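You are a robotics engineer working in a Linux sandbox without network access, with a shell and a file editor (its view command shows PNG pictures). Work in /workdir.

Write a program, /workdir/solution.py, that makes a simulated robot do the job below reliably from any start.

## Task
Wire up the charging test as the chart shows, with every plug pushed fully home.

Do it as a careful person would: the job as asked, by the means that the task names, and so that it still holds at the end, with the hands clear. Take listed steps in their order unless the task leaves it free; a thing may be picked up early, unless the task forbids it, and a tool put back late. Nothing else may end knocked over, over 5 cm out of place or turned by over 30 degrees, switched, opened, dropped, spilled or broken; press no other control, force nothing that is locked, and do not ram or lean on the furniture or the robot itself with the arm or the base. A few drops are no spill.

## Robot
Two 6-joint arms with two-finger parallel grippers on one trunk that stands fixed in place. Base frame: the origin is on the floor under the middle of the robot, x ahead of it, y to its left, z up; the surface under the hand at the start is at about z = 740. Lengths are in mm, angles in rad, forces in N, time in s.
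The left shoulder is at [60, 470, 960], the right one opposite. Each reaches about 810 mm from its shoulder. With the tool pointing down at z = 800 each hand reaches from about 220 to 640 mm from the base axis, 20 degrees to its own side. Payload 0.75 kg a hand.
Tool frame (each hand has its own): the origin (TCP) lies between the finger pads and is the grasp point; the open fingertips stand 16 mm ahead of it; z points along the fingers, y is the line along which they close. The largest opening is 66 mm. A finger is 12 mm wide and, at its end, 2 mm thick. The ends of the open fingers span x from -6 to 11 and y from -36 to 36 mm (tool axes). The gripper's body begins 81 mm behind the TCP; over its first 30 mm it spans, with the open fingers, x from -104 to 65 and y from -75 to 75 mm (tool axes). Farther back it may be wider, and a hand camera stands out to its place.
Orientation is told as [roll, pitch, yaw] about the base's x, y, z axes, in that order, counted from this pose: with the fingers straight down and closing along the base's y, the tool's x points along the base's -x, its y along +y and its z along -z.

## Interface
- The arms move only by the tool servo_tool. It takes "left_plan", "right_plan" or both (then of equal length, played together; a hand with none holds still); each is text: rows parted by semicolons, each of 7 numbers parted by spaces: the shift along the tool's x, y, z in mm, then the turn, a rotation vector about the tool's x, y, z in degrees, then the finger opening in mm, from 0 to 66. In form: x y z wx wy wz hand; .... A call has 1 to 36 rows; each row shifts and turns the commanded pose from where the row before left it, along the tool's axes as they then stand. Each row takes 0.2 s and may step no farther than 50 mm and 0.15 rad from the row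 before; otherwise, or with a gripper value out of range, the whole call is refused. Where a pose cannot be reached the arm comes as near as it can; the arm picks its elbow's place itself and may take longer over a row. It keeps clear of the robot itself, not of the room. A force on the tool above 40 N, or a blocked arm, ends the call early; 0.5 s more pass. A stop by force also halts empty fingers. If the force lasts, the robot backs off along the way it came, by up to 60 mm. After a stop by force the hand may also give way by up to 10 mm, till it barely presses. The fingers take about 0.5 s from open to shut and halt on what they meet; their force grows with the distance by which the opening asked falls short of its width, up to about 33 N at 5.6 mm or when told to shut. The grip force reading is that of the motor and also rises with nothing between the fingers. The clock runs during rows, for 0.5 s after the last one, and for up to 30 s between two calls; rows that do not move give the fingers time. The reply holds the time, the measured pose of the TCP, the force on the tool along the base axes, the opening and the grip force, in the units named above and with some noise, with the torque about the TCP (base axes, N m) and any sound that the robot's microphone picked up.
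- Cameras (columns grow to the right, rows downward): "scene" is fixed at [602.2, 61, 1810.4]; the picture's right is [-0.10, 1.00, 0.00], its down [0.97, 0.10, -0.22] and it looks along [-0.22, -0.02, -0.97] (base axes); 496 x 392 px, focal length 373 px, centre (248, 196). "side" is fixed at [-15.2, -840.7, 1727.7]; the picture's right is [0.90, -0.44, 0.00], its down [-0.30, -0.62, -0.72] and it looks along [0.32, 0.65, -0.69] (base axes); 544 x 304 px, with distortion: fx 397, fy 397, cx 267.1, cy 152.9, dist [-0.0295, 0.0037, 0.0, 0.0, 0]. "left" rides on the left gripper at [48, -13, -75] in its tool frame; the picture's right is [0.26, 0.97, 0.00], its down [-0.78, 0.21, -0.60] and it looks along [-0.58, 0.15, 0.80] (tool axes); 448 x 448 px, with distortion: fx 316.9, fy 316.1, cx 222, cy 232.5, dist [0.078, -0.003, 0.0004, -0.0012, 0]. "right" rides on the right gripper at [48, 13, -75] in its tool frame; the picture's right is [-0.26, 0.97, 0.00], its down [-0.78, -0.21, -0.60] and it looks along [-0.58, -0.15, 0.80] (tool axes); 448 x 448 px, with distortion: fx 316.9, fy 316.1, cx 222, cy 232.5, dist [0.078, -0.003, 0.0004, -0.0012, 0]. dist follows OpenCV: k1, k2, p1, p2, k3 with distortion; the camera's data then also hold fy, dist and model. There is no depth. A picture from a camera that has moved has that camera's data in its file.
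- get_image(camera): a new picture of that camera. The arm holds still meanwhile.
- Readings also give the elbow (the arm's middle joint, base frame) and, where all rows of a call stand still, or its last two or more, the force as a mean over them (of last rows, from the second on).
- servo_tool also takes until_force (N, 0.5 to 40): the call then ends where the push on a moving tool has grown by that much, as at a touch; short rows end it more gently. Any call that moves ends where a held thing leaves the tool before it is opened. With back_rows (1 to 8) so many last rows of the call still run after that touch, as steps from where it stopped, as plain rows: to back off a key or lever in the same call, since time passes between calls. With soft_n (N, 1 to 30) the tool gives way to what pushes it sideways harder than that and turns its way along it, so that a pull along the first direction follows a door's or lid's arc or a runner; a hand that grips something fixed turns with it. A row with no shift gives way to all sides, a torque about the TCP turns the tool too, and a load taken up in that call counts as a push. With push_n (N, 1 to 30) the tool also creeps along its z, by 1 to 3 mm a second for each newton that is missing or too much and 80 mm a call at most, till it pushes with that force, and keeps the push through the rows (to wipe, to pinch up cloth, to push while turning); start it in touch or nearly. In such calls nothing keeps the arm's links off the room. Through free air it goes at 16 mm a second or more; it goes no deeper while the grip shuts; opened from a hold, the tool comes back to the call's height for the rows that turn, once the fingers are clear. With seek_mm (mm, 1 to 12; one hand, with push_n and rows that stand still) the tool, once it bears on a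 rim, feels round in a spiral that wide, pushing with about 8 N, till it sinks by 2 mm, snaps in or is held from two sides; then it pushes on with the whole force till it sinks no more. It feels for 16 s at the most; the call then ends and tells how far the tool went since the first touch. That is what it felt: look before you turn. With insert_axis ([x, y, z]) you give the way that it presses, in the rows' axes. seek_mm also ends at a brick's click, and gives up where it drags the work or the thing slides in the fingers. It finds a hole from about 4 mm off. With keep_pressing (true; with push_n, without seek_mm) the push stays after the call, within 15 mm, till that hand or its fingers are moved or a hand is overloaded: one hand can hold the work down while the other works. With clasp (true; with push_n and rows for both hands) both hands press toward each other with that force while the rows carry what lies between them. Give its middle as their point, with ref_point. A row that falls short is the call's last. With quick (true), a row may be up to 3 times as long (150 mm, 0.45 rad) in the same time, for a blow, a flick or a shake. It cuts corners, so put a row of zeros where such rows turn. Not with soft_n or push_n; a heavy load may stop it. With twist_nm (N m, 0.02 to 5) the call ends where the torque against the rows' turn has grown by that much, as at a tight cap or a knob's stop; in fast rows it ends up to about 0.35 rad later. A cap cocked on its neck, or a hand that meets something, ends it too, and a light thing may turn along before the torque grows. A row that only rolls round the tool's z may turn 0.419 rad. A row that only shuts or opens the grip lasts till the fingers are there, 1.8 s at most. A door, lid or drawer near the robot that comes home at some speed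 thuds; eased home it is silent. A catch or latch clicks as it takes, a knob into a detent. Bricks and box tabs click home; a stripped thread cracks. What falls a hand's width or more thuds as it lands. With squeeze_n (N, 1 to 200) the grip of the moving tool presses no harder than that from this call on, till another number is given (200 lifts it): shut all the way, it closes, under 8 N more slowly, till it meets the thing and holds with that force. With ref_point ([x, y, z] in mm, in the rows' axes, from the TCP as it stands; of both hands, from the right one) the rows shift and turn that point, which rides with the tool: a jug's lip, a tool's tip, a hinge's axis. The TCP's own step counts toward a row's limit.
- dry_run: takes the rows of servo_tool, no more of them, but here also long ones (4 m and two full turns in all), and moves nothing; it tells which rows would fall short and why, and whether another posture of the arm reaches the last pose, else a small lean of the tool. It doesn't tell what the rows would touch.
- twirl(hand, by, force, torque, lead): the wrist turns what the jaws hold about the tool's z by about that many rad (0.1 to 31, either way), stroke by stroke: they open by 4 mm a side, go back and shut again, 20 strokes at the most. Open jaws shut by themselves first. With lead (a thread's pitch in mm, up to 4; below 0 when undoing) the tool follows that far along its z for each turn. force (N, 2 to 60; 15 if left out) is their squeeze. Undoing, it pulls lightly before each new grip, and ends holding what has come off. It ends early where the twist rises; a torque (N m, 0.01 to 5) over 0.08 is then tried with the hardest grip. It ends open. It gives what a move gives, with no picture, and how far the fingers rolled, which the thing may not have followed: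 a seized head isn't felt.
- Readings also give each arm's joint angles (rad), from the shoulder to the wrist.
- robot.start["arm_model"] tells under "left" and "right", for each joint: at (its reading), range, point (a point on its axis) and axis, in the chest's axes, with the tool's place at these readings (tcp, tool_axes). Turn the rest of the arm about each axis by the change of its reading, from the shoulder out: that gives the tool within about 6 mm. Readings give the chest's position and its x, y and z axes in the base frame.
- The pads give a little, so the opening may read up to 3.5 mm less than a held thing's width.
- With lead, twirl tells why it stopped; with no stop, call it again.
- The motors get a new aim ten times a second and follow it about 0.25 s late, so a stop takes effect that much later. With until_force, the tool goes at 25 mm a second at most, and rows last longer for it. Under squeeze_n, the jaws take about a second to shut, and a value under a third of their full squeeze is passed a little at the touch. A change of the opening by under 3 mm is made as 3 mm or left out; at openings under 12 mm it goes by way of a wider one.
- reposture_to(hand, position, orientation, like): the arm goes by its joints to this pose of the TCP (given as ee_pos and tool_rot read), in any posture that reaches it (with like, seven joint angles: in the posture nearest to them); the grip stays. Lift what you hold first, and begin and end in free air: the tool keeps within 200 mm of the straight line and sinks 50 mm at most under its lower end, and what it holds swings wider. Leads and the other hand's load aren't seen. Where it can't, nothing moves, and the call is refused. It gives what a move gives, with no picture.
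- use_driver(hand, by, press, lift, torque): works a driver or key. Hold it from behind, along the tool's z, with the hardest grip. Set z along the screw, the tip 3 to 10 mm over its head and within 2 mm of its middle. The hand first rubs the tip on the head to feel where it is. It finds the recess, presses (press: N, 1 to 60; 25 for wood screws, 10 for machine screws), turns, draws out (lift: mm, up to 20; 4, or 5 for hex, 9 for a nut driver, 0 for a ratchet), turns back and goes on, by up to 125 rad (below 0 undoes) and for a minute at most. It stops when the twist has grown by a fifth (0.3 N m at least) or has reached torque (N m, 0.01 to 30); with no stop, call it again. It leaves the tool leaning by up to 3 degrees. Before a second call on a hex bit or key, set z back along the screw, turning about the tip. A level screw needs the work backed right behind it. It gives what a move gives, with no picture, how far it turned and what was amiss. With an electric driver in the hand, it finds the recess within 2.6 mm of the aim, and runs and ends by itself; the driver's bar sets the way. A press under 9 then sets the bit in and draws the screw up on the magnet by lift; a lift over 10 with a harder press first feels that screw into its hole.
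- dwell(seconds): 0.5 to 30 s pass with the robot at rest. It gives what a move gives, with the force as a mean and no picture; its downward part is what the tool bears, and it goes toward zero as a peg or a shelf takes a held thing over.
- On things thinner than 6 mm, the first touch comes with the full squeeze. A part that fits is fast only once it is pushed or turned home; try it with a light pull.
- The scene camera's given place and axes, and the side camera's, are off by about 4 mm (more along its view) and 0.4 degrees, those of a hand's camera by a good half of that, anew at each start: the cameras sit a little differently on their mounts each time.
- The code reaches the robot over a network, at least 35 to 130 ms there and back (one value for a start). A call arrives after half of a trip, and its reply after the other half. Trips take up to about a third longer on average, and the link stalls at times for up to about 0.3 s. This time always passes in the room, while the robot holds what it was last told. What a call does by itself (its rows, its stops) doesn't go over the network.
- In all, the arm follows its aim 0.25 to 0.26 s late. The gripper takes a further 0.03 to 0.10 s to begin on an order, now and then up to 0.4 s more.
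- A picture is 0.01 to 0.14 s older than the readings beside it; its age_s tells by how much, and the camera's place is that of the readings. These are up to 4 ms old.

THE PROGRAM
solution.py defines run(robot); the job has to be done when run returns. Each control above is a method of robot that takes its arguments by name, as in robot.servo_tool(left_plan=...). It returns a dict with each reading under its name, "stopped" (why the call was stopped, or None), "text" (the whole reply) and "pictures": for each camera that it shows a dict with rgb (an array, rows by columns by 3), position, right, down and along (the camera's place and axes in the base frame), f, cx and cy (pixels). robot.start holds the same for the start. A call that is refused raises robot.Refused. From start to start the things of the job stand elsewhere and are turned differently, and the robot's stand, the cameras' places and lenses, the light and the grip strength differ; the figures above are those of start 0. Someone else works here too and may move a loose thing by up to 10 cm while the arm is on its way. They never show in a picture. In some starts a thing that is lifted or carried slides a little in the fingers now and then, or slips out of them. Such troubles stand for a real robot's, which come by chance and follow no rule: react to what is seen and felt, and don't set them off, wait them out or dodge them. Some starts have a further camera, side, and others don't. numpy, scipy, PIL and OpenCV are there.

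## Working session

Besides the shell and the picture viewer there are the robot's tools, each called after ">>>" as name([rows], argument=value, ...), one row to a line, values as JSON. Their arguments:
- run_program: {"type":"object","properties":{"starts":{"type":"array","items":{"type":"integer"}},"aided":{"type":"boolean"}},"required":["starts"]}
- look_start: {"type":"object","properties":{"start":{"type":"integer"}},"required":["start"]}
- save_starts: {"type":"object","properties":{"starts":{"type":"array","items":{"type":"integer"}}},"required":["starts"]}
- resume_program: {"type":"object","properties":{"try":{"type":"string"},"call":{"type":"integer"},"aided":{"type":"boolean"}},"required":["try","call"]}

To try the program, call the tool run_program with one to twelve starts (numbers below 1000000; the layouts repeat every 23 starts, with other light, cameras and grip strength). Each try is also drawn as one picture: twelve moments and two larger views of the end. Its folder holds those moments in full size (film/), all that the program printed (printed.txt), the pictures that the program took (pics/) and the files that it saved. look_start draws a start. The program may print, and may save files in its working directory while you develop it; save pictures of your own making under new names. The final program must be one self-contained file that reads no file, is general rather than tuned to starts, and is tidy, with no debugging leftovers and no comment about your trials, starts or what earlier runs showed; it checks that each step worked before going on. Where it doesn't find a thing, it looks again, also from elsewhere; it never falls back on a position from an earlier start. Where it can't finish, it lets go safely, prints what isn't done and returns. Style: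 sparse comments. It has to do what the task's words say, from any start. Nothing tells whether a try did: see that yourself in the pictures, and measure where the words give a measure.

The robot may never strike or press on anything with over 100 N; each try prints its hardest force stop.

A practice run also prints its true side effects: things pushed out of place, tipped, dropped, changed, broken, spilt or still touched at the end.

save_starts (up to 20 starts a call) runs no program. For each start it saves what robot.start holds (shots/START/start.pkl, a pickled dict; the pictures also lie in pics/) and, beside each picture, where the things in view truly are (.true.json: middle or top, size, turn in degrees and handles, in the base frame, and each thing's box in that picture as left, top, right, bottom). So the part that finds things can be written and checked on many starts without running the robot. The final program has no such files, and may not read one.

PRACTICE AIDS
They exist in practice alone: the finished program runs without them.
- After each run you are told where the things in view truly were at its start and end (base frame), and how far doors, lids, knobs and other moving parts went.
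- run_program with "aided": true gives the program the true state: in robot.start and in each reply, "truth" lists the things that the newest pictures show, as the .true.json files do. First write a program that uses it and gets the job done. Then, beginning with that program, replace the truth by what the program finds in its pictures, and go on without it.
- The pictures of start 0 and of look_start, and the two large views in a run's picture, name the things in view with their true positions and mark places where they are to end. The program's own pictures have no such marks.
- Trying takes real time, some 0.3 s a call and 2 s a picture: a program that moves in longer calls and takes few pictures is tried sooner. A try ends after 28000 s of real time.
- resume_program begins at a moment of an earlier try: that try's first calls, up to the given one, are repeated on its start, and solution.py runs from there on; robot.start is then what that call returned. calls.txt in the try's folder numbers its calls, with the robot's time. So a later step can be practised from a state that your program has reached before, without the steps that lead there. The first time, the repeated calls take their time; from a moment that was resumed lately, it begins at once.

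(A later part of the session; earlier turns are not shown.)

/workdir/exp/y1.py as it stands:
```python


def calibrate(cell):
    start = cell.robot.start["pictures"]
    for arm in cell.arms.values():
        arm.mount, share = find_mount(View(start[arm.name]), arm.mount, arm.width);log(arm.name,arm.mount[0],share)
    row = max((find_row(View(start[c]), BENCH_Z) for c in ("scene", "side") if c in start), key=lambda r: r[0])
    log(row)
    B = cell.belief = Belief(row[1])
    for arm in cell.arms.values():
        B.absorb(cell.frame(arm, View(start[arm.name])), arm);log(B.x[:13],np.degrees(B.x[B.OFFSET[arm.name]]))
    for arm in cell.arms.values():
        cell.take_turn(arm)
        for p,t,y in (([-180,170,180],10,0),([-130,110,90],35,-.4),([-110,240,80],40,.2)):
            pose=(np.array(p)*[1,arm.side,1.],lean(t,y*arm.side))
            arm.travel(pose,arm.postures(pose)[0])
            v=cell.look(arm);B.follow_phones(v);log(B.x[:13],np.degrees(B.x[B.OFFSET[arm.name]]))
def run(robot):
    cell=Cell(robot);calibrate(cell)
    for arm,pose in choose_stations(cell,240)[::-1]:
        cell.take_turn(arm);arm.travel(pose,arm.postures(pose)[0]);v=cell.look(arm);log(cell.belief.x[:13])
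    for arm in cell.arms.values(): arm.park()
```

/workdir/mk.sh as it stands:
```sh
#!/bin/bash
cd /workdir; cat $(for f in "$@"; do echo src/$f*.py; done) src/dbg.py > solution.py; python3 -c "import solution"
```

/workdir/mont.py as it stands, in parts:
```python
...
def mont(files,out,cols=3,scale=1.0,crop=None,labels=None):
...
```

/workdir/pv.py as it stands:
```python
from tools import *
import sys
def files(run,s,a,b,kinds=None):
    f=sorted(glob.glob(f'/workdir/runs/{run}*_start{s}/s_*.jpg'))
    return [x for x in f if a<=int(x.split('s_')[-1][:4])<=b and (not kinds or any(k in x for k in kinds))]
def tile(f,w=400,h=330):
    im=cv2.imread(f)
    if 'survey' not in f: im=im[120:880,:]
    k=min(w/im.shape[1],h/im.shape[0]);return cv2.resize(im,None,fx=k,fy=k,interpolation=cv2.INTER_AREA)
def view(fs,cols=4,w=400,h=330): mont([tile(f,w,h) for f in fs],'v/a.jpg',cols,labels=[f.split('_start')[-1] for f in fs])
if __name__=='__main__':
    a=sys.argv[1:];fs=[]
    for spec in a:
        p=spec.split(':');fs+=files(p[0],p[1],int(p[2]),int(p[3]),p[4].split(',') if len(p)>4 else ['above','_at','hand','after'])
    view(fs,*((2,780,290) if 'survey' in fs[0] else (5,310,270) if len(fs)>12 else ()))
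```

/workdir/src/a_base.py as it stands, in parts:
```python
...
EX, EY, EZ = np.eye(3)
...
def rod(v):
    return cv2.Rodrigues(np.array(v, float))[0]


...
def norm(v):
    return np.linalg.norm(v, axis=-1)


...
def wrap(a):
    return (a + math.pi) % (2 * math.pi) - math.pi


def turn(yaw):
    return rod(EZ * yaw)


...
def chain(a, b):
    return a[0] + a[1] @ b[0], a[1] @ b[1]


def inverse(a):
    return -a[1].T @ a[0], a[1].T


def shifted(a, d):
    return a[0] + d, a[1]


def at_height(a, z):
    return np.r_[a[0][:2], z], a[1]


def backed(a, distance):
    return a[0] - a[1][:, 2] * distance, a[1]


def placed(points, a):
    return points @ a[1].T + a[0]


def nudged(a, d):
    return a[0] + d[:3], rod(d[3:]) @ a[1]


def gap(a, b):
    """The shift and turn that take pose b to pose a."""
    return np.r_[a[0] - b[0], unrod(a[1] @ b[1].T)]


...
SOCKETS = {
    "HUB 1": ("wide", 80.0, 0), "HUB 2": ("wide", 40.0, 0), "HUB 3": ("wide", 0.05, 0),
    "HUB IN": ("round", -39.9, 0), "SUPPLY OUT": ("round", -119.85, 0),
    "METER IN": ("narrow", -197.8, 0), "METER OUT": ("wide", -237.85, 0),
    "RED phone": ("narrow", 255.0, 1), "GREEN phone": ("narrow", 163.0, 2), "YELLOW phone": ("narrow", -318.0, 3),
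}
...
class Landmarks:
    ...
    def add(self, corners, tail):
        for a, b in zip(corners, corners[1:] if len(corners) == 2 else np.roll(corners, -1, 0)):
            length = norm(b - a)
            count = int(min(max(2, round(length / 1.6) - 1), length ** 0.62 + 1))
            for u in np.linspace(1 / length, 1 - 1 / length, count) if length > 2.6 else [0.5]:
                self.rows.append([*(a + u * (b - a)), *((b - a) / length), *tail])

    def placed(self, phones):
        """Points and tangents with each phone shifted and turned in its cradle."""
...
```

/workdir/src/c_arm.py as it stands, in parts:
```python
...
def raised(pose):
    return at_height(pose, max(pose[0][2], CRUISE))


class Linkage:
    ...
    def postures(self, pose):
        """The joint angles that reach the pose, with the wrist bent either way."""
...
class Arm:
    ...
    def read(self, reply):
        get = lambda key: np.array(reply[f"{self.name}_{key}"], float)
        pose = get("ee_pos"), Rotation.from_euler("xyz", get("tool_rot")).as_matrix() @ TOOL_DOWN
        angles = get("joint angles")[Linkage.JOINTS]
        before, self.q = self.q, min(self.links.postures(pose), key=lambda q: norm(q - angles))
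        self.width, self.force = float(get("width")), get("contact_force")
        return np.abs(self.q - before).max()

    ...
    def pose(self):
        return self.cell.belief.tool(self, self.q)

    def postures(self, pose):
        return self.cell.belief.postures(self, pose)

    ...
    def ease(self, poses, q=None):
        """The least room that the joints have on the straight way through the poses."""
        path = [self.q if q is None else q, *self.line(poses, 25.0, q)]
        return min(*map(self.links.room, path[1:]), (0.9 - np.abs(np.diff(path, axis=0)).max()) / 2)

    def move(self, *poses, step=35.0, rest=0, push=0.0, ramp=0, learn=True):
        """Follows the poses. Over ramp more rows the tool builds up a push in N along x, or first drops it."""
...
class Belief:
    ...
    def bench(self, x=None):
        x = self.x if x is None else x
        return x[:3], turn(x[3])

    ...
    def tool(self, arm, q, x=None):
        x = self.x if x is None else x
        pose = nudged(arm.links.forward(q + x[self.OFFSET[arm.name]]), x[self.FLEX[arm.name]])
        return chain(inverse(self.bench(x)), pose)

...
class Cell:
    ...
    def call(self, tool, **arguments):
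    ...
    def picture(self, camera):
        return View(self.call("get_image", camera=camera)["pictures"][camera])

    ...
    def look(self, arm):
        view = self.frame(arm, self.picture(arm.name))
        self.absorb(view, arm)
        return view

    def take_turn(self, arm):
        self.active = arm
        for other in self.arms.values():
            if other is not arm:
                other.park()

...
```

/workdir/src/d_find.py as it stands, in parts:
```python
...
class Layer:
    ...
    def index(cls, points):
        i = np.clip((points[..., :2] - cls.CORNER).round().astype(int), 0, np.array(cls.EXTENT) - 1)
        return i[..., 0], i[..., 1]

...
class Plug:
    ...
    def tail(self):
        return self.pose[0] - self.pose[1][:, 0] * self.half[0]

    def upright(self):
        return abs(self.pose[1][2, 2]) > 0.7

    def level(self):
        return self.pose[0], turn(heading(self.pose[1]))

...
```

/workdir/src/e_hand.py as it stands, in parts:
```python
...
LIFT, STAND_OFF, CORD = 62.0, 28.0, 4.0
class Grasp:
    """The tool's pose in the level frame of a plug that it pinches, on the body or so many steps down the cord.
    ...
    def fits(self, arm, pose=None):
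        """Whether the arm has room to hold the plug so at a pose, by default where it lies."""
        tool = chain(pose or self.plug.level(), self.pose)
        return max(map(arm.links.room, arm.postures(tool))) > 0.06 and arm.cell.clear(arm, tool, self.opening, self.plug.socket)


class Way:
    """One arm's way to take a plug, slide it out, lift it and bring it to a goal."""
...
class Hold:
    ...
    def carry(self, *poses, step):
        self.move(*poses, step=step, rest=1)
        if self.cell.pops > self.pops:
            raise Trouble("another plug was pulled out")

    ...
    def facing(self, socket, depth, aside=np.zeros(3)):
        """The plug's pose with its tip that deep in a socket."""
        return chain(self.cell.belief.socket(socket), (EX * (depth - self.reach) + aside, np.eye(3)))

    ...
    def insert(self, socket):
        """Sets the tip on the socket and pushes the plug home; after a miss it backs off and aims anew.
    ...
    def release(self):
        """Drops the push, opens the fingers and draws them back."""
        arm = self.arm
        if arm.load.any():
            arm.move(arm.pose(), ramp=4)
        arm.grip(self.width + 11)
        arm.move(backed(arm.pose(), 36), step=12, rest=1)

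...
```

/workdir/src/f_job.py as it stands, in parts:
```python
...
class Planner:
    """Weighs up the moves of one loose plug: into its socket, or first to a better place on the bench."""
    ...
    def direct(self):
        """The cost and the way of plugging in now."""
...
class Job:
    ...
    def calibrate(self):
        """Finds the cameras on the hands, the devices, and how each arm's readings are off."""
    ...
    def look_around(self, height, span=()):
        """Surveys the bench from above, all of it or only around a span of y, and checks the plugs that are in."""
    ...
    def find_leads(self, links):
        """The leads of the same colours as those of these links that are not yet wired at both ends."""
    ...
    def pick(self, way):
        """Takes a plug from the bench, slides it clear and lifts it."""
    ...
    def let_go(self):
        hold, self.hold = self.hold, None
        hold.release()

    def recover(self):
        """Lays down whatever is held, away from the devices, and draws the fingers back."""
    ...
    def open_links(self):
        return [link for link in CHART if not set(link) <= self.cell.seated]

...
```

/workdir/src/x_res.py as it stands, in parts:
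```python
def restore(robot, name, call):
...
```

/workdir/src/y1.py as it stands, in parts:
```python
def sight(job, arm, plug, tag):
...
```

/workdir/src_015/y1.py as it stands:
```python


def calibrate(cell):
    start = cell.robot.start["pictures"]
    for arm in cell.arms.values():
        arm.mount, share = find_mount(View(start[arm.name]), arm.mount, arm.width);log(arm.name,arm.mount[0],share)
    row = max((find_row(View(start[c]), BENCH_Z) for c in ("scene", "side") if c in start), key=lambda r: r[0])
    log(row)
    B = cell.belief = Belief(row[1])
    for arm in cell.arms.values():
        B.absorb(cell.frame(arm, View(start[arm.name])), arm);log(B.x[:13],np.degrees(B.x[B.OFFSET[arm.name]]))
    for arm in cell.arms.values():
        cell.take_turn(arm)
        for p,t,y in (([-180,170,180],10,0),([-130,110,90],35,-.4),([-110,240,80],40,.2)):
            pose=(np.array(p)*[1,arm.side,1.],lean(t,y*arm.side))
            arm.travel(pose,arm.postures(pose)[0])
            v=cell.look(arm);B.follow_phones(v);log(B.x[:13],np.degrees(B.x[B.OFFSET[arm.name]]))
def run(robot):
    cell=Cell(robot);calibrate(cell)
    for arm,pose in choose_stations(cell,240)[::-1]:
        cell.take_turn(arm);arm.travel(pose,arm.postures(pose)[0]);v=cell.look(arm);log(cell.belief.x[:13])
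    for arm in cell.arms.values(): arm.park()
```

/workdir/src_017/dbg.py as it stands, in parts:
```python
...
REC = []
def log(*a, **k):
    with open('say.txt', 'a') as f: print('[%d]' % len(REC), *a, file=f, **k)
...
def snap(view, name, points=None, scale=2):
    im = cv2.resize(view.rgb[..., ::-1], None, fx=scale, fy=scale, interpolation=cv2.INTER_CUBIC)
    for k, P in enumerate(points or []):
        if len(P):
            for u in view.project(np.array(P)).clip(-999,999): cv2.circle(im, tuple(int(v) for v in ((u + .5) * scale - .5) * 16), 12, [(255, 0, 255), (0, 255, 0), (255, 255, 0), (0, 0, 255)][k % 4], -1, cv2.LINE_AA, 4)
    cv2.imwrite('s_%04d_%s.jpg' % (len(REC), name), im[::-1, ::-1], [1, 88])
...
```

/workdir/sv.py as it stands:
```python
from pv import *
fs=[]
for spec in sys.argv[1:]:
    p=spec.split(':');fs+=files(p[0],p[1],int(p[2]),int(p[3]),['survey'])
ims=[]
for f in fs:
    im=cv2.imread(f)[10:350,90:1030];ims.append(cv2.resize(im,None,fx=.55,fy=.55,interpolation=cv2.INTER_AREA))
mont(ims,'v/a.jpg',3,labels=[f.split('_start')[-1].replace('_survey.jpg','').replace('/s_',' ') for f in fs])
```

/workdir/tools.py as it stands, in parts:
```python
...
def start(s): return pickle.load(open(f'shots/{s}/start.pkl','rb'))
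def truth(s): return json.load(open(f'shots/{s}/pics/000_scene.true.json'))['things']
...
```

View /workdir/v/a.jpg

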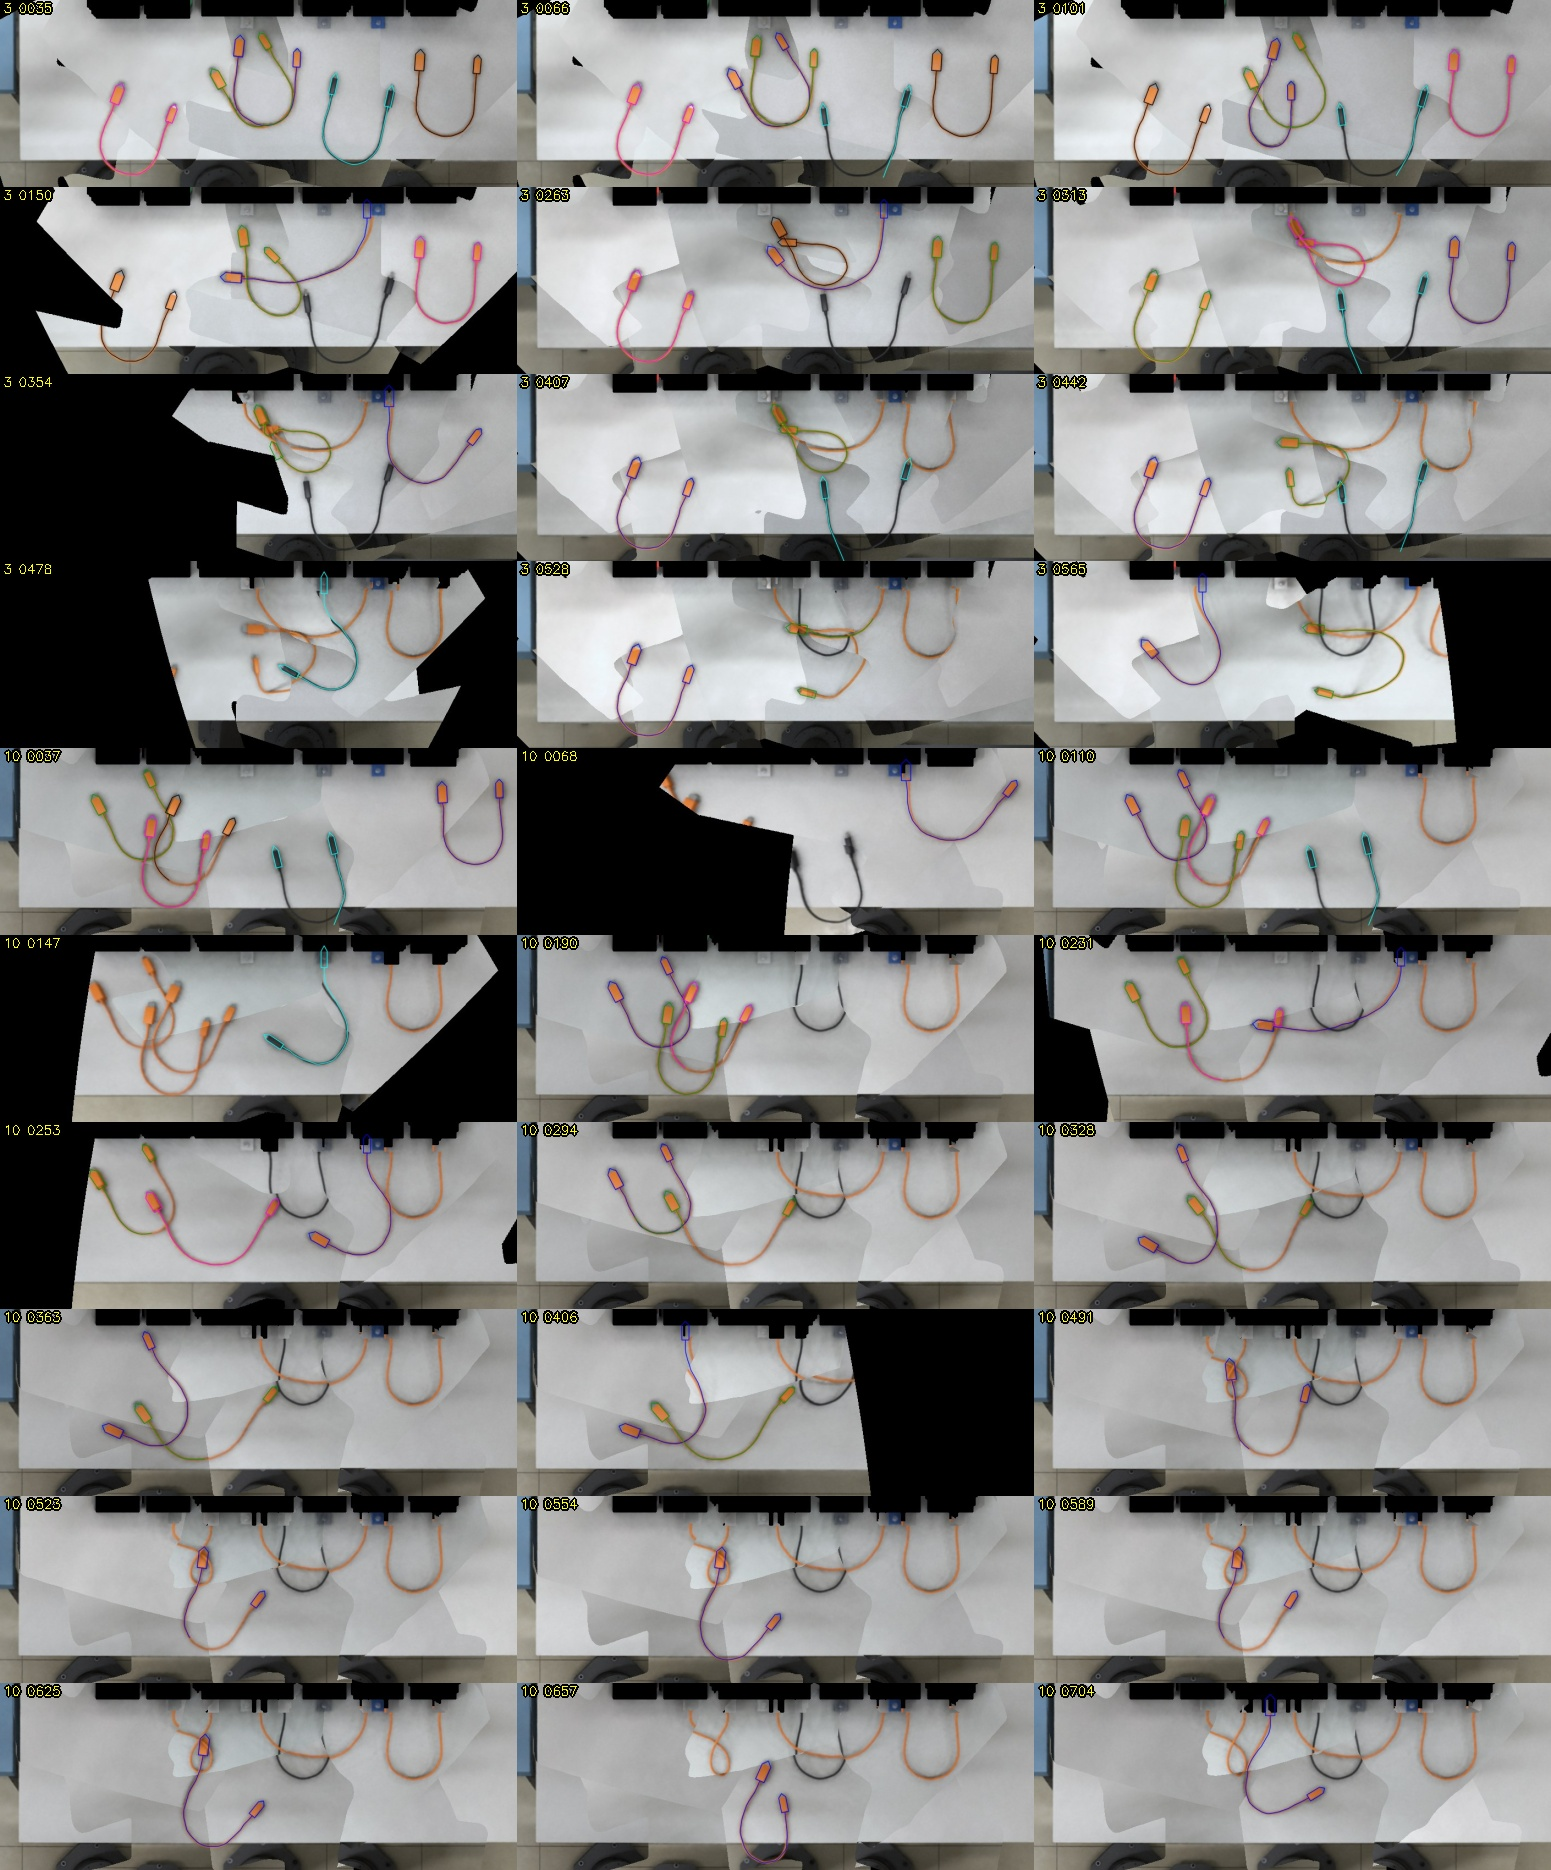

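```bash
cd /workdir; cat > src/y2.py <<'EOF'


def far(job, tag):
    for cam in ('side', 'scene'):
        if cam in job.cell.robot.start['pictures']:
            v = job.cell.picture(cam)
            cv2.imwrite('s_%04d_%s_%s.jpg' % (len(REC), cam, tag), cv2.resize(v.rgb[..., ::-1], None, fx=2, fy=2, interpolation=cv2.INTER_CUBIC))
            break


def run(robot):
    job = Job(robot)
    cell = job.cell
    job.calibrate()
    for near, socket, side in (((-129, -279), 'METER OUT', -1), ((-29, 146), 'RED phone', -1), ((-168, 50), 'HUB 1', 1)):
        job.look_around(240)
        found = job.find_leads(job.open_links())
        plug = min((p for l in found for p in l[:2] if not p.socket and p.kind == SOCKETS[socket][0] and not p.mate.socket), key=lambda p: norm(p.pose[0][:2] - near))
        _, way = Planner(job, plug, socket).direct()
        hold = job.pick(way)
        arm = hold.arm
        top = np.r_[plug.mate.tail()[:2] + 50 * plug.pose[1][:2, 0], 330], plug.level()[1]
        R = turn(-side * 0.8)
        land = np.array([-190, SOCKETS[socket][1] + side * 160, 330]) + 55 * R[:, 0], R
        end = at_height(hold.facing(socket, -STAND_OFF), LIFT)
        log('ease', [arm.ease([hold.tool(p) for p in (top, land, end)[:k]]) for k in (1, 2, 3)])
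        if arm.ease([hold.tool(p) for p in (top, land, end)]) < 0.03:
            land = land[0], turn(0)
            log('ease', [arm.ease([hold.tool(p) for p in (top, land, end)[:k]]) for k in (1, 2, 3)])
            if arm.ease([hold.tool(p) for p in (top, land, end)]) < 0.03:
                job.recover()
                continue
        hold.carry(top, step=20)
        far(job, 'top')
        hold.carry(land, step=20)
        far(job, 'land')
        hold.carry(nudged(land, gap(end, land) * 0.5), step=20)
        far(job, 'half')
        hold.carry(end, step=20)
        far(job, 'end')
        hold.insert(socket)
        job.let_go()
        cell.seated.add(socket)
    job.look_around(240)
    found = job.find_leads(job.open_links())
EOF
./mk.sh a_ b_ c_ d_ e_ f_ y2; ls shots | tr '\n' ' '; ls shots/11/pics shots/34/pics 2>/dev/null | grep png
```

```text
0 1 10 11 12 13 14 15 16 17 18 19 2 20 21 22 23 24 25 26 27 28 29 3 30 31 32 33 34 35 36 37 38 39 4 5 6 7 8 9 000_left.png
000_right.png
000_scene.png
000_side.png
000_left.png
000_right.png
000_scene.png
000_side.png
```

>>> run_program(starts=[11], aided=true)

```text
start 11: the program ran to its end; ended at 250 s after 173 calls; force stops 0; side effects: none; picture: runs/023_start11/film.png
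truly, at the start (base frame, mm): charging lead middle [358.0, 90.0, 742.0]; wide plug middle [401.0, 183.0, 744.0], turned -55.0 degrees; narrow plug middle [460.0, 98.0, 744.0], turned -55.0 degrees; charging lead middle [315.0, 70.0, 743.0]; wide plug middle [399.0, 127.0, 744.0], turned -84.0 degrees; narrow plug middle [409.0, 24.0, 744.0], turned -84.0 degrees; charging lead middle [280.0, -89.0, 742.0]; wide plug middle [323.0, 4.0, 744.0], turned -56.0 degrees; narrow plug middle [382.0, -82.0, 744.0], turned -56.0 degrees; charging lead middle [260.0, -344.0, 742.0]; wide plug middle [362.0, -331.0, 744.0], turned -113.0 degrees; narrow plug middle [321.0, -426.0, 744.0], turned -113.0 degrees; power lead middle [319.0, -211.0, 742.0]; round plug middle [419.0, -183.0, 745.0], turned -105.0 degrees; round plug middle [393.0, -284.0, 745.0], turned -105.0 degrees; cased phone middle [561.0, 113.0, 776.0], turned -90.0 degrees
truly, at the end (base frame, mm): charging lead middle [349.0, 193.0, 769.0]; wide plug middle [294.0, 94.0, 753.0], turned 16.0 degrees; narrow plug middle [477.0, 205.0, 776.0], turned -90.0 degrees; charging lead middle [338.0, 119.0, 743.0]; wide plug middle [428.0, 137.0, 744.0], turned -113.0 degrees; narrow plug middle [411.0, 31.0, 744.0], turned -116.0 degrees; charging lead middle [280.0, -89.0, 742.0]; wide plug middle [325.0, 2.0, 744.0], turned -57.0 degrees; narrow plug middle [382.0, -82.0, 744.0], turned -56.0 degrees; charging lead middle [335.0, -293.0, 752.0]; wide plug middle [476.0, -288.0, 777.0], turned -90.0 degrees; narrow plug middle [277.0, -403.0, 744.0], turned -174.0 degrees; power lead middle [319.0, -211.0, 742.0]; round plug middle [419.0, -183.0, 745.0], turned -105.0 degrees; round plug middle [393.0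, -284.0, 745.0], turned -105.0 degrees; speaker cover middle [468.0, 550.0, 754.0], turned -90.0 degrees
```

```bash
cd /workdir; grep "ease\|lead\|pick\|Error\|heard" runs/023_start11/say.txt | cut -c1-200; python3 sv.py 023:11:0:1000; cp v/a.jpg v/a1.jpg; python3 - <<'EOF'
from pv import *
fs=files('023',11,0,1000,['_side','_scene'])
mont([cv2.resize(cv2.imread(f)[:,100:-100],None,fx=.5,fy=.5,interpolation=cv2.INTER_AREA) for f in fs],'v/a.jpg',4,labels=[f[-22:] for f in fs])
EOF
```

```text
[37]   lead (array([ -72., -132.]), -15, 0.95) (array([ -99., -233.]), -15, 0.95) cost 6 margin 69
[37]   lead (array([-90., 231.]), 35, 0.84) (array([-29., 147.]), 34, 0.97) cost 16 margin 25
[37]   lead (array([-129., -279.]), -23, 0.95) (array([-169., -375.]), -23, 0.84) cost 11 margin 64
[37]   lead (array([-167.,   51.]), 34, 0.95) (array([-107.,  -34.]), 34, 0.85) cost 16 margin 54
[37]   lead (array([-93., 176.]), 6, 0.83) (array([-80.,  73.]), 5, 0.98) cost 15 margin 25
[37] pick right wide [-129.33 -279.06    4.16] -23 (40, 0, -2, 7, 0) mess 0.0 cost 0.0 out [0. 0. 0.] [ 0.96  0.01  2.43  2.09 -0.81 -0.98]
[49] ease [np.float64(0.3832879563814629), np.float64(-1.1903233376850935), np.float64(-1.1903233376850935)]
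[49] ease [np.float64(0.3832879563814629), np.float64(0.27233058451854086), np.float64(0.27233058451854086)]
[68] REPLY None ['heard: snap']
[90]   lead (array([ -99., -233.]), -15, 0.79) (array([ -72., -132.]), -15, 0.92) cost 10 margin 65
[90]   lead ('METER OUT', 0, 1.0) (array([-210., -349.]), -84, 0.8) cost -25 margin 64
[90]   lead (array([-90., 231.]), 35, 0.85) (array([-29., 147.]), 34, 0.95) cost 8 margin 67
[90]   lead (array([-167.,   51.]), 35, 0.93) (array([-107.,  -34.]), 34, 0.85) cost 9 margin 66
[90]   lead (array([-93., 176.]), 6, 0.83) (array([-80.,  73.]), 5, 0.99) cost 7 margin 54
[90] pick left narrow [-28.7  146.57   3.78] 34 (40, 0, -2, 7, 0) mess 0.0 cost 0.6 out [0. 0. 0.] [ 1.04  0.78  1.15 -0.7   1.37  1.83]
[102] ease [np.float64(0.40687389749667946), np.float64(0.13159565683025232), np.float64(0.13159565683025232)]
[119] REPLY None ['heard: snap']
[139]   lead (array([ -99., -233.]), -16, 0.79) (array([ -72., -132.]), -15, 0.94) cost 9 margin 66
[139]   lead (array([-191.,  150.]), -101, 0.69) ('RED phone', 0, 1.0) cost -17 margin 42
[139]   lead ('METER OUT', 0, 1.0) (array([-210., -349.]), -85, 0.8) cost -32 margin 107
[139]   lead (array([-167.,   51.]), 35, 0.96) (array([-107.,  -34.]), 34, 0.78) cost 11 margin 64
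[139]   lead (array([-60., 189.]), -22, 0.55) (array([-78.,  83.]), -25, 0.91) cost 27 margin 47
[139] pick left wide [-166.75   51.05    4.14] 35 (24, 0, -2, 7, 0) mess 0.0 cost 1.7 out [0. 0. 0.] [ 1.24  0.83  0.94 -0.39  1.52  1.88]
[151] ease [np.float64(-0.155696461577716), np.float64(-0.155696461577716), np.float64(-0.155696461577716)]
[151] ease [np.float64(-0.155696461577716), np.float64(-0.155696461577716), np.float64(-0.155696461577716)]
[173]   lead (array([ -99., -233.]), -17, 0.8) (array([ -72., -132.]), -15, 0.95) cost 8 margin 67
[173]   lead (array([-191.,  150.]), -101, 0.71) ('RED phone', 0, 1.0) cost -25 margin 60
[173]   lead ('METER OUT', 0, 1.0) (array([-210., -349.]), -84, 0.81) cost -33 margin 108
[173]   lead (array([-166.,   49.]), 33, 0.95) (array([-107.,  -34.]), 34, 0.75) cost 13 margin 62
[173]   lead (array([-60., 189.]), -23, 0.54) (array([-78.,  83.]), -25, 0.84) cost 21 margin 54
```

View /workdir/v/a.jpg

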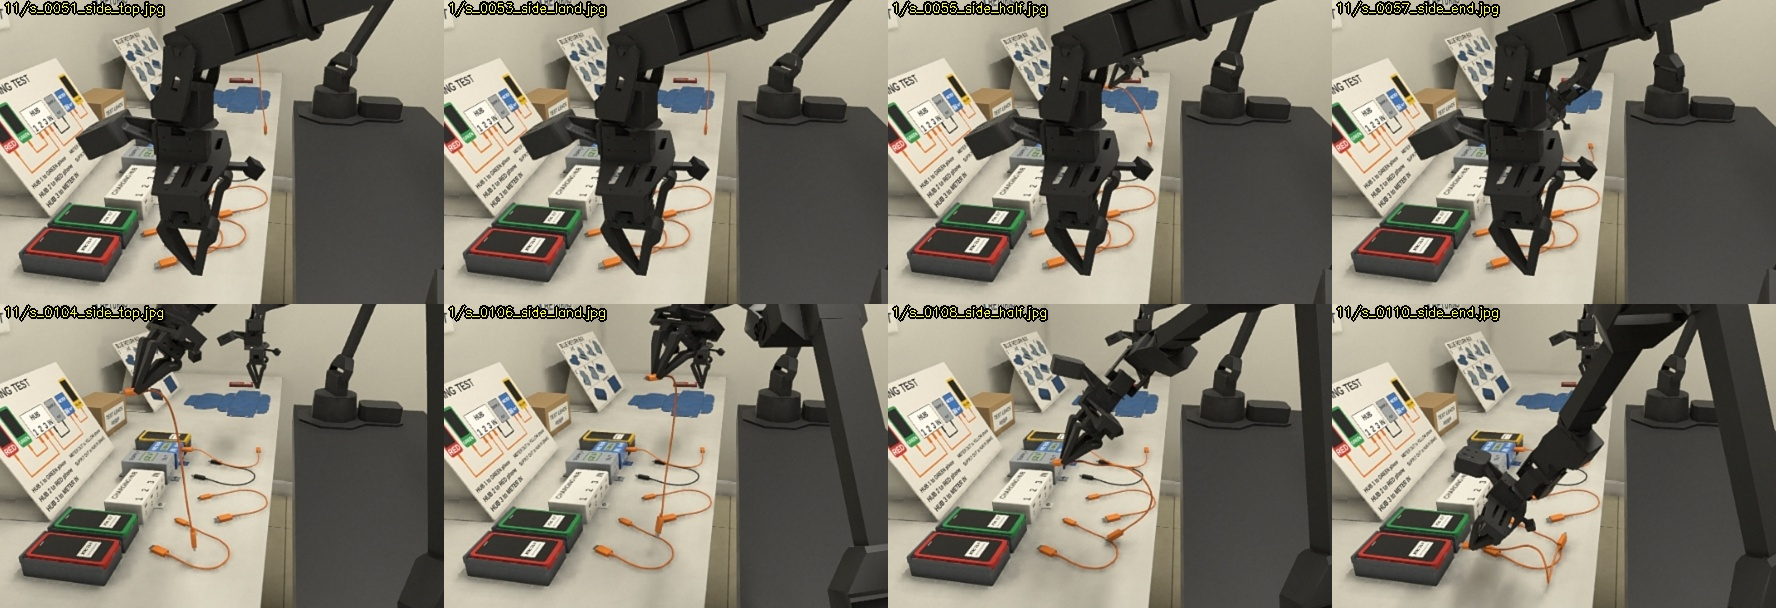

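View /workdir/v/a1.jpg

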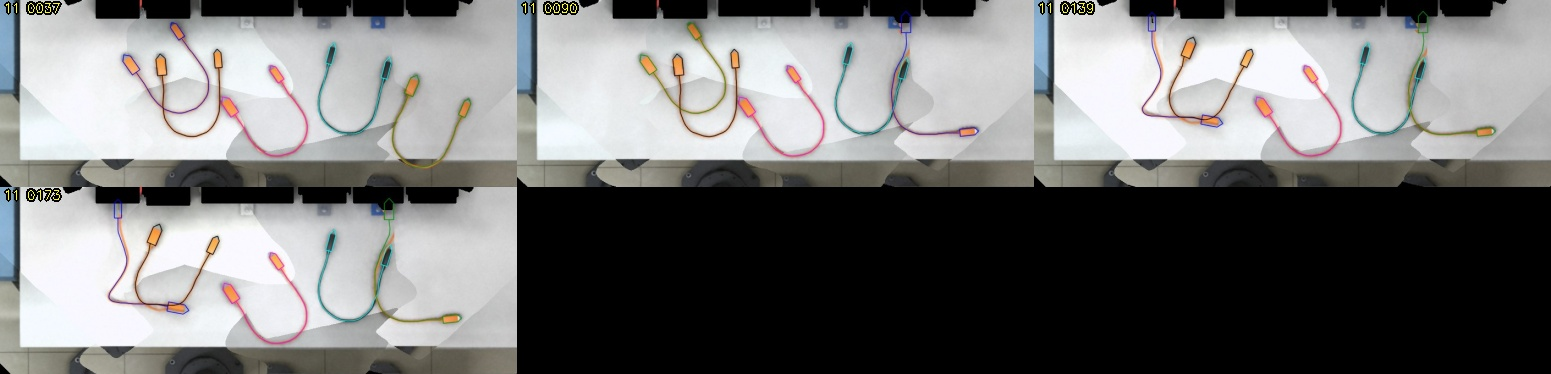

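```bash
cd /workdir; python3 -c "
from tools import *
print([t for t in truth(0) if 'plug' in t['name']][:1])"; cat > src/y2.py <<'EOF'


def truth_of(job, kind, near):
    for cam in ('side', 'scene'):
        if cam in job.cell.robot.start['pictures']:
            r = job.cell.call('get_image', camera=cam)
            things = r['truth']['things'] if isinstance(r['truth'], dict) else r['truth']
            c = [(placed(np.array(t['centre']), inverse(job.cell.belief.bench())), t) for t in things if t['name'].startswith(kind)]
            c = [x for x in c if norm(x[0][:2] - near) < 130 and all(norm(x[0] - o) > 12 for o in job.others)]
            if c:
                p, t = min(c, key=lambda x: norm(x[0][:2] - near))
                return p.round(0), 'yaw', round(math.degrees(wrap(math.radians(t['yaw'] + 90)))), 'tilt', t['tilt']
    return (None,)


def run(robot):
    job = Job(robot)
    cell = job.cell
    job.calibrate()
    job.look_around(240)
    found = job.find_leads(job.open_links())
    lead = min((l for l in found if l[0].kind == 'wide'), key=lambda l: l[0].pose[0][1])
    job.others = [p.pose[0] for l in found if l is not lead for p in l[:2]]
    k = int(abs(lead[0].pose[0][0])) % 2
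    plug, socket, side = (lead[0], 'METER OUT', -1)
    _, way = Planner(job, plug, socket).direct()
    hold = job.pick(way)
    arm = hold.arm
    end = at_height(hold.facing(socket, -STAND_OFF), 40)
    last = plug.mate.pose[0][:2]
    for x, dy, shift in [(x, dy, 0) for x in (-190, -140, -100) for dy in (-200, -150, -100, -60)] + [(x, dy, -170) for x in (-190, -130) for dy in (100, 160)] + [(-140, -150, 0)]:
        goal = shifted(end, EY * shift)
        land = np.array([x + 55, goal[0][1] + dy, 345]), np.eye(3)
        top = np.r_[last + [55, 0], 345], np.eye(3)
        e = arm.ease([hold.tool(p) for p in (top, land, goal)])
        if e < 0.05:
            log('skip', x, dy, e)
            continue
        hold.carry(top, step=25)
        hold.move(land, step=20, rest=3)
        a = truth_of(job, 'narrow', land[0][:2] - [55, 0])
        hold.carry(goal, step=20)
        b = truth_of(job, 'narrow', land[0][:2] - [55, 0])
        log('RESULT', x, dy, 'hang', a[0] is not None and a[0] - land[0], a[1:], 'lies', b[0] is not None and b[0] - EY * goal[0][1], b[1:])
        last = land[0][:2] - [55, 0] if b[0] is None else b[0][:2]
    job.recover()
EOF
./mk.sh a_ b_ c_ d_ e_ f_ y2
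```

```text
[{'name': 'wide plug', 'centre': [466.0, 376.0, 744.0], 'size': [17.0, 9.0, 39.0], 'yaw': -106.0, 'tilt': 90, 'foot_top_z': [740.0, 749.0], 'box': [360, 234, 369, 250]}]
```

>>> run_program(starts=[0,7], aided=true)

```text
start 0: the program ran to its end; ended at 225 s after 124 calls; force stops 0; side effects: none; picture: runs/024_start0/film.png
truly, at the start (base frame, mm): charging lead middle [366.0, 351.0, 742.0]; wide plug middle [466.0, 376.0, 744.0], turned -106.0 degrees; narrow plug middle [437.0, 277.0, 744.0], turned -106.0 degrees; charging lead middle [367.0, -25.0, 742.0]; wide plug middle [398.0, 66.0, 744.0], turned -56.0 degrees; narrow plug middle [477.0, -9.0, 744.0], turned -54.0 degrees; charging lead middle [376.0, -16.0, 743.0]; wide plug middle [466.0, 36.0, 744.0], turned -92.0 degrees; narrow plug middle [463.0, -69.0, 744.0], turned -88.0 degrees; charging lead middle [274.0, -347.0, 741.0]; wide plug middle [336.0, -265.0, 744.0], turned -68.0 degrees; narrow plug middle [376.0, -361.0, 744.0], turned -68.0 degrees; power lead middle [357.0, -157.0, 742.0]; round plug middle [457.0, -130.0, 745.0], turned -105.0 degrees; round plug middle [431.0, -230.0, 745.0], turned -105.0 degrees; cased phone middle [611.0, 163.0, 776.0], turned -90.0 degrees
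truly, at the end (base frame, mm): charging lead middle [366.0, 351.0, 742.0]; wide plug middle [466.0, 376.0, 744.0], turned -106.0 degrees; narrow plug middle [437.0, 277.0, 744.0], turned -106.0 degrees; charging lead middle [367.0, -25.0, 742.0]; wide plug middle [398.0, 66.0, 744.0], turned -56.0 degrees; narrow plug middle [477.0, -9.0, 744.0], turned -54.0 degrees; charging lead middle [376.0, -16.0, 743.0]; wide plug middle [466.0, 36.0, 744.0], turned -92.0 degrees; narrow plug middle [463.0, -69.0, 744.0], turned -88.0 degrees; charging lead middle [366.0, -250.0, 746.0]; wide plug middle [462.0, -218.0, 747.0], turned -64.0 degrees; narrow plug middle [413.0, -346.0, 744.0], turned -132.0 degrees; power lead middle [359.0, -157.0, 742.0]; round plug middle [457.0, -130.0, 745.0], turned -105.0 degrees; round plug middle [433.0, -232.0, 745.0], turned -108.0 degrees; cased phone middle [598.0, -318.0, 776.0], turned -90.0 degrees

start 7: the program ran to its end; ended at 261 s after 138 calls; force stops 0; side effects: none; picture: runs/024_start7/film.png
truly, at the start (base frame, mm): charging lead middle [403.0, 350.0, 742.0]; wide plug middle [475.0, 424.0, 744.0], turned -75.0 degrees; narrow plug middle [502.0, 324.0, 744.0], turned -75.0 degrees; charging lead middle [322.0, 160.0, 742.0]; wide plug middle [400.0, 227.0, 744.0], turned -80.0 degrees; narrow plug middle [418.0, 124.0, 744.0], turned -80.0 degrees; charging lead middle [321.0, 23.0, 742.0]; wide plug middle [407.0, 79.0, 744.0], turned -88.0 degrees; narrow plug middle [411.0, -25.0, 744.0], turned -88.0 degrees; charging lead middle [284.0, -214.0, 742.0]; wide plug middle [386.0, -224.0, 745.0], turned -126.0 degrees; narrow plug middle [325.0, -308.0, 744.0], turned -126.0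 degrees; power lead middle [304.0, -161.0, 743.0]; round plug middle [355.0, -71.0, 745.0], turned -60.0 degrees; round plug middle [408.0, -160.0, 745.0], turned -60.0 degrees; cased phone middle [611.0, 213.0, 776.0], turned -90.0 degrees
truly, at the end (base frame, mm): charging lead middle [403.0, 350.0, 742.0]; wide plug middle [475.0, 424.0, 744.0], turned -75.0 degrees; narrow plug middle [502.0, 324.0, 744.0], turned -75.0 degrees; charging lead middle [322.0, 160.0, 742.0]; wide plug middle [400.0, 227.0, 744.0], turned -80.0 degrees; narrow plug middle [418.0, 124.0, 744.0], turned -80.0 degrees; charging lead middle [321.0, 23.0, 742.0]; wide plug middle [407.0, 79.0, 744.0], turned -88.0 degrees; narrow plug middle [411.0, -25.0, 744.0], turned -88.0 degrees; charging lead middle [415.0, -184.0, 753.0]; wide plug middle [445.0, -195.0, 753.0], turned -89.0 degrees; narrow plug middle [406.0, -295.0, 744.0], turned -16.0 degrees; power lead middle [319.0, -208.0, 742.0]; round plug middle [349.0, -100.0, 745.0], turned -40.0 degrees; round plug middle [406.0, -180.0, 745.0], turned -35.0 degrees; cased phone middle [611.0, -268.0, 776.0], turned -90.0 degrees
truly, parts that move: blue return box left inner wall turns from 90 (shut) to 0 (open) degrees: 0 at the start, 0 to 0 on the way, 0 at the end
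```

```bash
cd /workdir; grep -h "RESULT\|skip\|pick\|Error\|heard" runs/024_start*/say.txt | sed 's/np.float64//g' | cut -c1-200
```

```text
[37] pick right wide [-204.74 -266.73    4.5 ] 22 (40, 0, -2, 7, 0) mess 0.0 cost 0.0 out [0. 0. 0.] [ 0.86 -0.2   2.69  1.69 -0.34 -1.24]
[49] skip -190 -200 -0.05166203146916759
[54] RESULT -190 -150 hang [ -55.     10.85 -286.  ] ('yaw', -169, 'tilt', 4) lies [-188.   -129.15    4.  ] ('yaw', -72, 'tilt', 90)
[59] RESULT -190 -100 hang [ -53.    -13.15 -283.  ] ('yaw', -167, 'tilt', 8) lies [-186.    -89.15    4.  ] ('yaw', -67, 'tilt', 90)
[64] RESULT -190 -60 hang [ -51.    -13.15 -285.  ] ('yaw', -168, 'tilt', 8) lies [-185.    -52.15    4.  ] ('yaw', -74, 'tilt', 90)
[64] skip -140 -200 -0.071118985039623
[69] RESULT -140 -150 hang [ -71.     40.85 -281.  ] ('yaw', -180, 'tilt', 4) lies [-132.   -125.15    4.  ] ('yaw', -48, 'tilt', 90)
[74] RESULT -140 -100 hang [ -49.     -6.15 -285.  ] ('yaw', -173, 'tilt', 7) lies [-138.    -82.15    4.  ] ('yaw', -42, 'tilt', 90)
[79] RESULT -140 -60 hang [ -54.     -5.15 -284.  ] ('yaw', -174, 'tilt', 7) lies [-140.    -41.15    4.  ] ('yaw', -53, 'tilt', 90)
[79] skip -100 -200 -0.08310467952772216
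[84] RESULT -100 -150 hang [ -70.     47.85 -278.  ] ('yaw', 177, 'tilt', 5) lies [ -95.   -133.15    4.  ] ('yaw', -37, 'tilt', 90)
[89] RESULT -100 -100 hang [ -54.     -7.15 -285.  ] ('yaw', -176, 'tilt', 8) lies [-104.    -81.15    4.  ] ('yaw', -26, 'tilt', 90)
[94] RESULT -100 -60 hang [ -58.     -3.15 -284.  ] ('yaw', -177, 'tilt', 7) lies [-106.    -42.15    4.  ] ('yaw', -20, 'tilt', 90)
[99] RESULT -190 100 hang [ -21.     17.85 -286.  ] ('yaw', -179, 'tilt', 9) lies [-186.    105.85    4.  ] ('yaw', -136, 'tilt', 90)
[104] RESULT -190 160 hang [ -43.    -17.15 -283.  ] ('yaw', 170, 'tilt', 12) lies [-180.    160.85    4.  ] ('yaw', -180, 'tilt', 90)
[109] RESULT -130 100 hang [ -72.     41.85 -279.  ] ('yaw', 155, 'tilt', 7) lies [-104.     78.85    6.  ] ('yaw', 59, 'tilt', 90)
[114] RESULT -130 160 hang [ -41.    -16.15 -282.  ] ('yaw', 162, 'tilt', 12) lies [-129.    162.85    4.  ] ('yaw', -178, 'tilt', 90)
[119] RESULT -140 -150 hang [ -43.     62.85 -279.  ] ('yaw', 147, 'tilt', 6) lies [-117.   -107.15    4.  ] ('yaw', -59, 'tilt', 90)
[37] pick right wide [-154.86 -270.95    4.33] -36 (40, 0, -2, 7, 0) mess 0.0 cost 0.0 out [0. 0. 0.] [ 1.09  0.36  1.9  -0.8   1.11  2.17]
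[53] RESULT -190 -200 hang [ -38.    -13.15 -284.  ] ('yaw', -169, 'tilt', 9) lies [-154.   -135.15    3.  ] ('yaw', -55, 'tilt', 89)
[58] RESULT -190 -150 hang [ -39.      6.85 -284.  ] ('yaw', -172, 'tilt', 6) lies [-178.   -130.15    4.  ] ('yaw', -76, 'tilt', 88)
[63] RESULT -190 -100 hang [ -49.    -13.15 -282.  ] ('yaw', -171, 'tilt', 8) lies [-176.    -82.15    5.  ] ('yaw', -62, 'tilt', 82)
[68] RESULT -190 -60 hang [ -48.     -9.15 -282.  ] ('yaw', -172, 'tilt', 7) lies [-186.    -52.15    5.  ] ('yaw', -78, 'tilt', 92)
[73] RESULT -140 -200 hang [ -69.     44.85 -281.  ] ('yaw', 176, 'tilt', 6) lies [-128.   -167.15    3.  ] ('yaw', -59, 'tilt', 90)
[78] RESULT -140 -150 hang [ -50.     -3.15 -283.  ] ('yaw', -178, 'tilt', 6) lies [-136.   -127.15    3.  ] ('yaw', -60, 'tilt', 89)
[83] RESULT -140 -100 hang [ -54.     -7.15 -284.  ] ('yaw', -177, 'tilt', 7) lies [-139.    -82.15    4.  ] ('yaw', -49, 'tilt', 87)
[88] RESULT -140 -60 hang [ -54.     -6.15 -284.  ] ('yaw', -178, 'tilt', 6) lies [-139.    -48.15    4.  ] ('yaw', -44, 'tilt', 87)
[93] RESULT -100 -200 hang [ -68.     44.85 -280.  ] ('yaw', 175, 'tilt', 6) lies [ -97.   -164.15    3.  ] ('yaw', -46, 'tilt', 90)
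[98] RESULT -100 -150 hang [ -53.      0.85 -283.  ] ('yaw', -179, 'tilt', 5) lies [-102.   -127.15    3.  ] ('yaw', -43, 'tilt', 90)
[103] RESULT -100 -100 hang [ -58.     -7.15 -284.  ] ('yaw', -179, 'tilt', 6) lies [-104.    -81.15    3.  ] ('yaw', -30, 'tilt', 89)
[108] RESULT -100 -60 hang [ -58.     -7.15 -284.  ] ('yaw', -179, 'tilt', 6) lies [-105.    -48.15    4.  ] ('yaw', -22, 'tilt', 87)
[113] RESULT -190 100 hang [ -25.      9.85 -281.  ] ('yaw', -179, 'tilt', 9) lies [-186.     90.85    3.  ] ('yaw', -137, 'tilt', 90)
[118] RESULT -190 160 hang [ -44.    -21.15 -280.  ] ('yaw', 168, 'tilt', 12) lies [-176.    165.85    5.  ] ('yaw', -171, 'tilt', 77)
[123] RESULT -130 100 hang [ -71.     40.85 -279.  ] ('yaw', 156, 'tilt', 6) lies [-128.     99.85    3.  ] ('yaw', -144, 'tilt', 90)
[128] RESULT -130 160 hang [ -64.     35.85 -276.  ] ('yaw', 149, 'tilt', 6) lies [-114.    156.85    3.  ] ('yaw', 171, 'tilt', 90)
[133] RESULT -140 -150 hang [ -35.     59.85 -276.  ] ('yaw', 140, 'tilt', 6) lies [-117.   -111.15    5.  ] ('yaw', -122, 'tilt', 90)
```

```bash
cd /workdir; python3 - <<'EOF'
s=open('/workdir/src/y1.py').read()
s=s[:s.index('def run')]+'''def run(robot):
    job = restore(robot, '018_start3', 921)
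    cell = job.cell
    plug = Plug('narrow', (np.array([-156.3, -0.4, 6.4]), turn(math.radians(-60)) @ rod(EX * math.pi / 2)))
    arm = cell.arms['left']
    cell.take_turn(arm)
    plug = sight(job, arm, plug, 'start')
    for sign, wait in ((1, 1), (1, 60), (-1, 1), (-1, 90)):
        opts = []
        for tilt, flip, yaw in itertools.product((0, 10, 24, 40), (0, 1), (-0.6, 0, 0.6)):
            g = Grasp(plug, tilt, flip)
            spot = np.array([-170, 10, 6.5]), turn(yaw)
            high = at_height(spot, 130)[0], spot[1] @ rod(EX * 1.5 * sign)
            low = at_height(spot, 8)[0], spot[1] @ rod(EX * 0.6 * sign)
            for hand in cell.arms.values():
                if g.fits(hand) and g.fits(hand, low) and g.fits(hand, high):
                    route = [backed(g.tool(), 40), g.tool()] + [chain(p, g.pose) for p in (at_height(plug.level(), 60), high, at_height(low, 62), low)]
                    for q in hand.postures(raised(route[0])):
                        opts.append((min(0.25, hand.ease(route, q)) - 0.03 * abs(yaw), tilt, flip, yaw, hand, q, g, high, low))
        e, tilt, flip, yaw, hand, q, g, high, low = max(opts, key=lambda o: o[0])
        log('best', sign, wait, e, tilt, flip, yaw, hand.name)
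        if e < 0.05: continue
        way = Way(hand, g, plug.level(), low)
        way.posture = q
        hold = job.pick(way)
        hold.move(high, step=20, rest=1)
        snap(cell.look(hand), 'hand')
        for i in range(wait // 30): cell.call('dwell', seconds=30)
        hold.move(at_height(low, 62), shifted(low, EZ * 8), step=25)
        hold.move(shifted(low, EZ * 1.5), step=3)
        hold.release()
        snap(cell.look(hand), 'hand')
        cell.take_turn(arm)
        plug.pose = low[0], turn(yaw)
        plug = sight(job, arm, plug, 'result')
        if plug.upright() or plug.score < 0.5: break
'''
open('/workdir/src/y1.py','w').write(s)
EOF
./mk.sh a_ b_ c_ d_ e_ f_ x_res y1
```

```text
(no output)
```

>>> resume_program(try="018_start3", call=921)

```text
start 3: the program ran to its end; ended at 1629 s after 25 calls; force stops 0; side effects: none; picture: runs/025_start3/film.png
truly, at the start (base frame, mm): charging lead middle [246.0, 237.0, 742.0]; wide plug middle [347.0, 255.0, 744.0], turned -111.0 degrees; narrow plug middle [311.0, 157.0, 744.0], turned -111.0 degrees; charging lead middle [334.0, -14.0, 742.0]; wide plug middle [375.0, 76.0, 744.0], turned -61.0 degrees; narrow plug middle [442.0, -11.0, 744.0], turned -58.0 degrees; charging lead middle [334.0, -8.0, 744.0]; wide plug middle [433.0, 34.0, 744.0], turned -97.0 degrees; narrow plug middle [411.0, -70.0, 744.0], turned -93.0 degrees; charging lead middle [315.0, -340.0, 742.0]; wide plug middle [407.0, -294.0, 744.0], turned -95.0 degrees; narrow plug middle [399.0, -398.0, 744.0], turned -95.0 degrees; power lead middle [265.0, -169.0, 742.0]; round plug middle [364.0, -137.0, 745.0], turned -102.0 degrees; round plug middle [342.0, -239.0, 745.0], turned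 -102.0 degrees; cased phone middle [561.0, -318.0, 776.0], turned -90.0 degrees
truly, at the end (base frame, mm): charging lead middle [412.0, 97.0, 760.0]; wide plug middle [476.0, 80.0, 776.0], turned -90.0 degrees; narrow plug middle [477.0, 163.0, 776.0], turned -90.0 degrees; charging lead middle [402.0, -100.0, 762.0]; wide plug middle [476.0, 0.0, 776.0], turned -90.0 degrees; narrow plug middle [477.0, -198.0, 776.0], turned -91.0 degrees; charging lead middle [318.0, 72.0, 753.0]; wide plug middle [437.0, 45.0, 745.0], turned -117.0 degrees; narrow plug middle [319.0, 8.0, 748.0], turned 90.0 degrees; charging lead middle [389.0, -279.0, 763.0]; wide plug middle [477.0, -238.0, 776.0], turned -90.0 degrees; narrow plug middle [477.0, -318.0, 776.0], turned -90.0 degrees; power lead middle [388.0, -82.0, 759.0]; round plug middle [477.0, -40.0, 776.0], turned -90.0 degrees; round plug middle [477.0, -120.0, 776.0], turned -90.0 degrees; cased phone middle [561.0, 163.0, 776.0], turned -90.0 degrees
```

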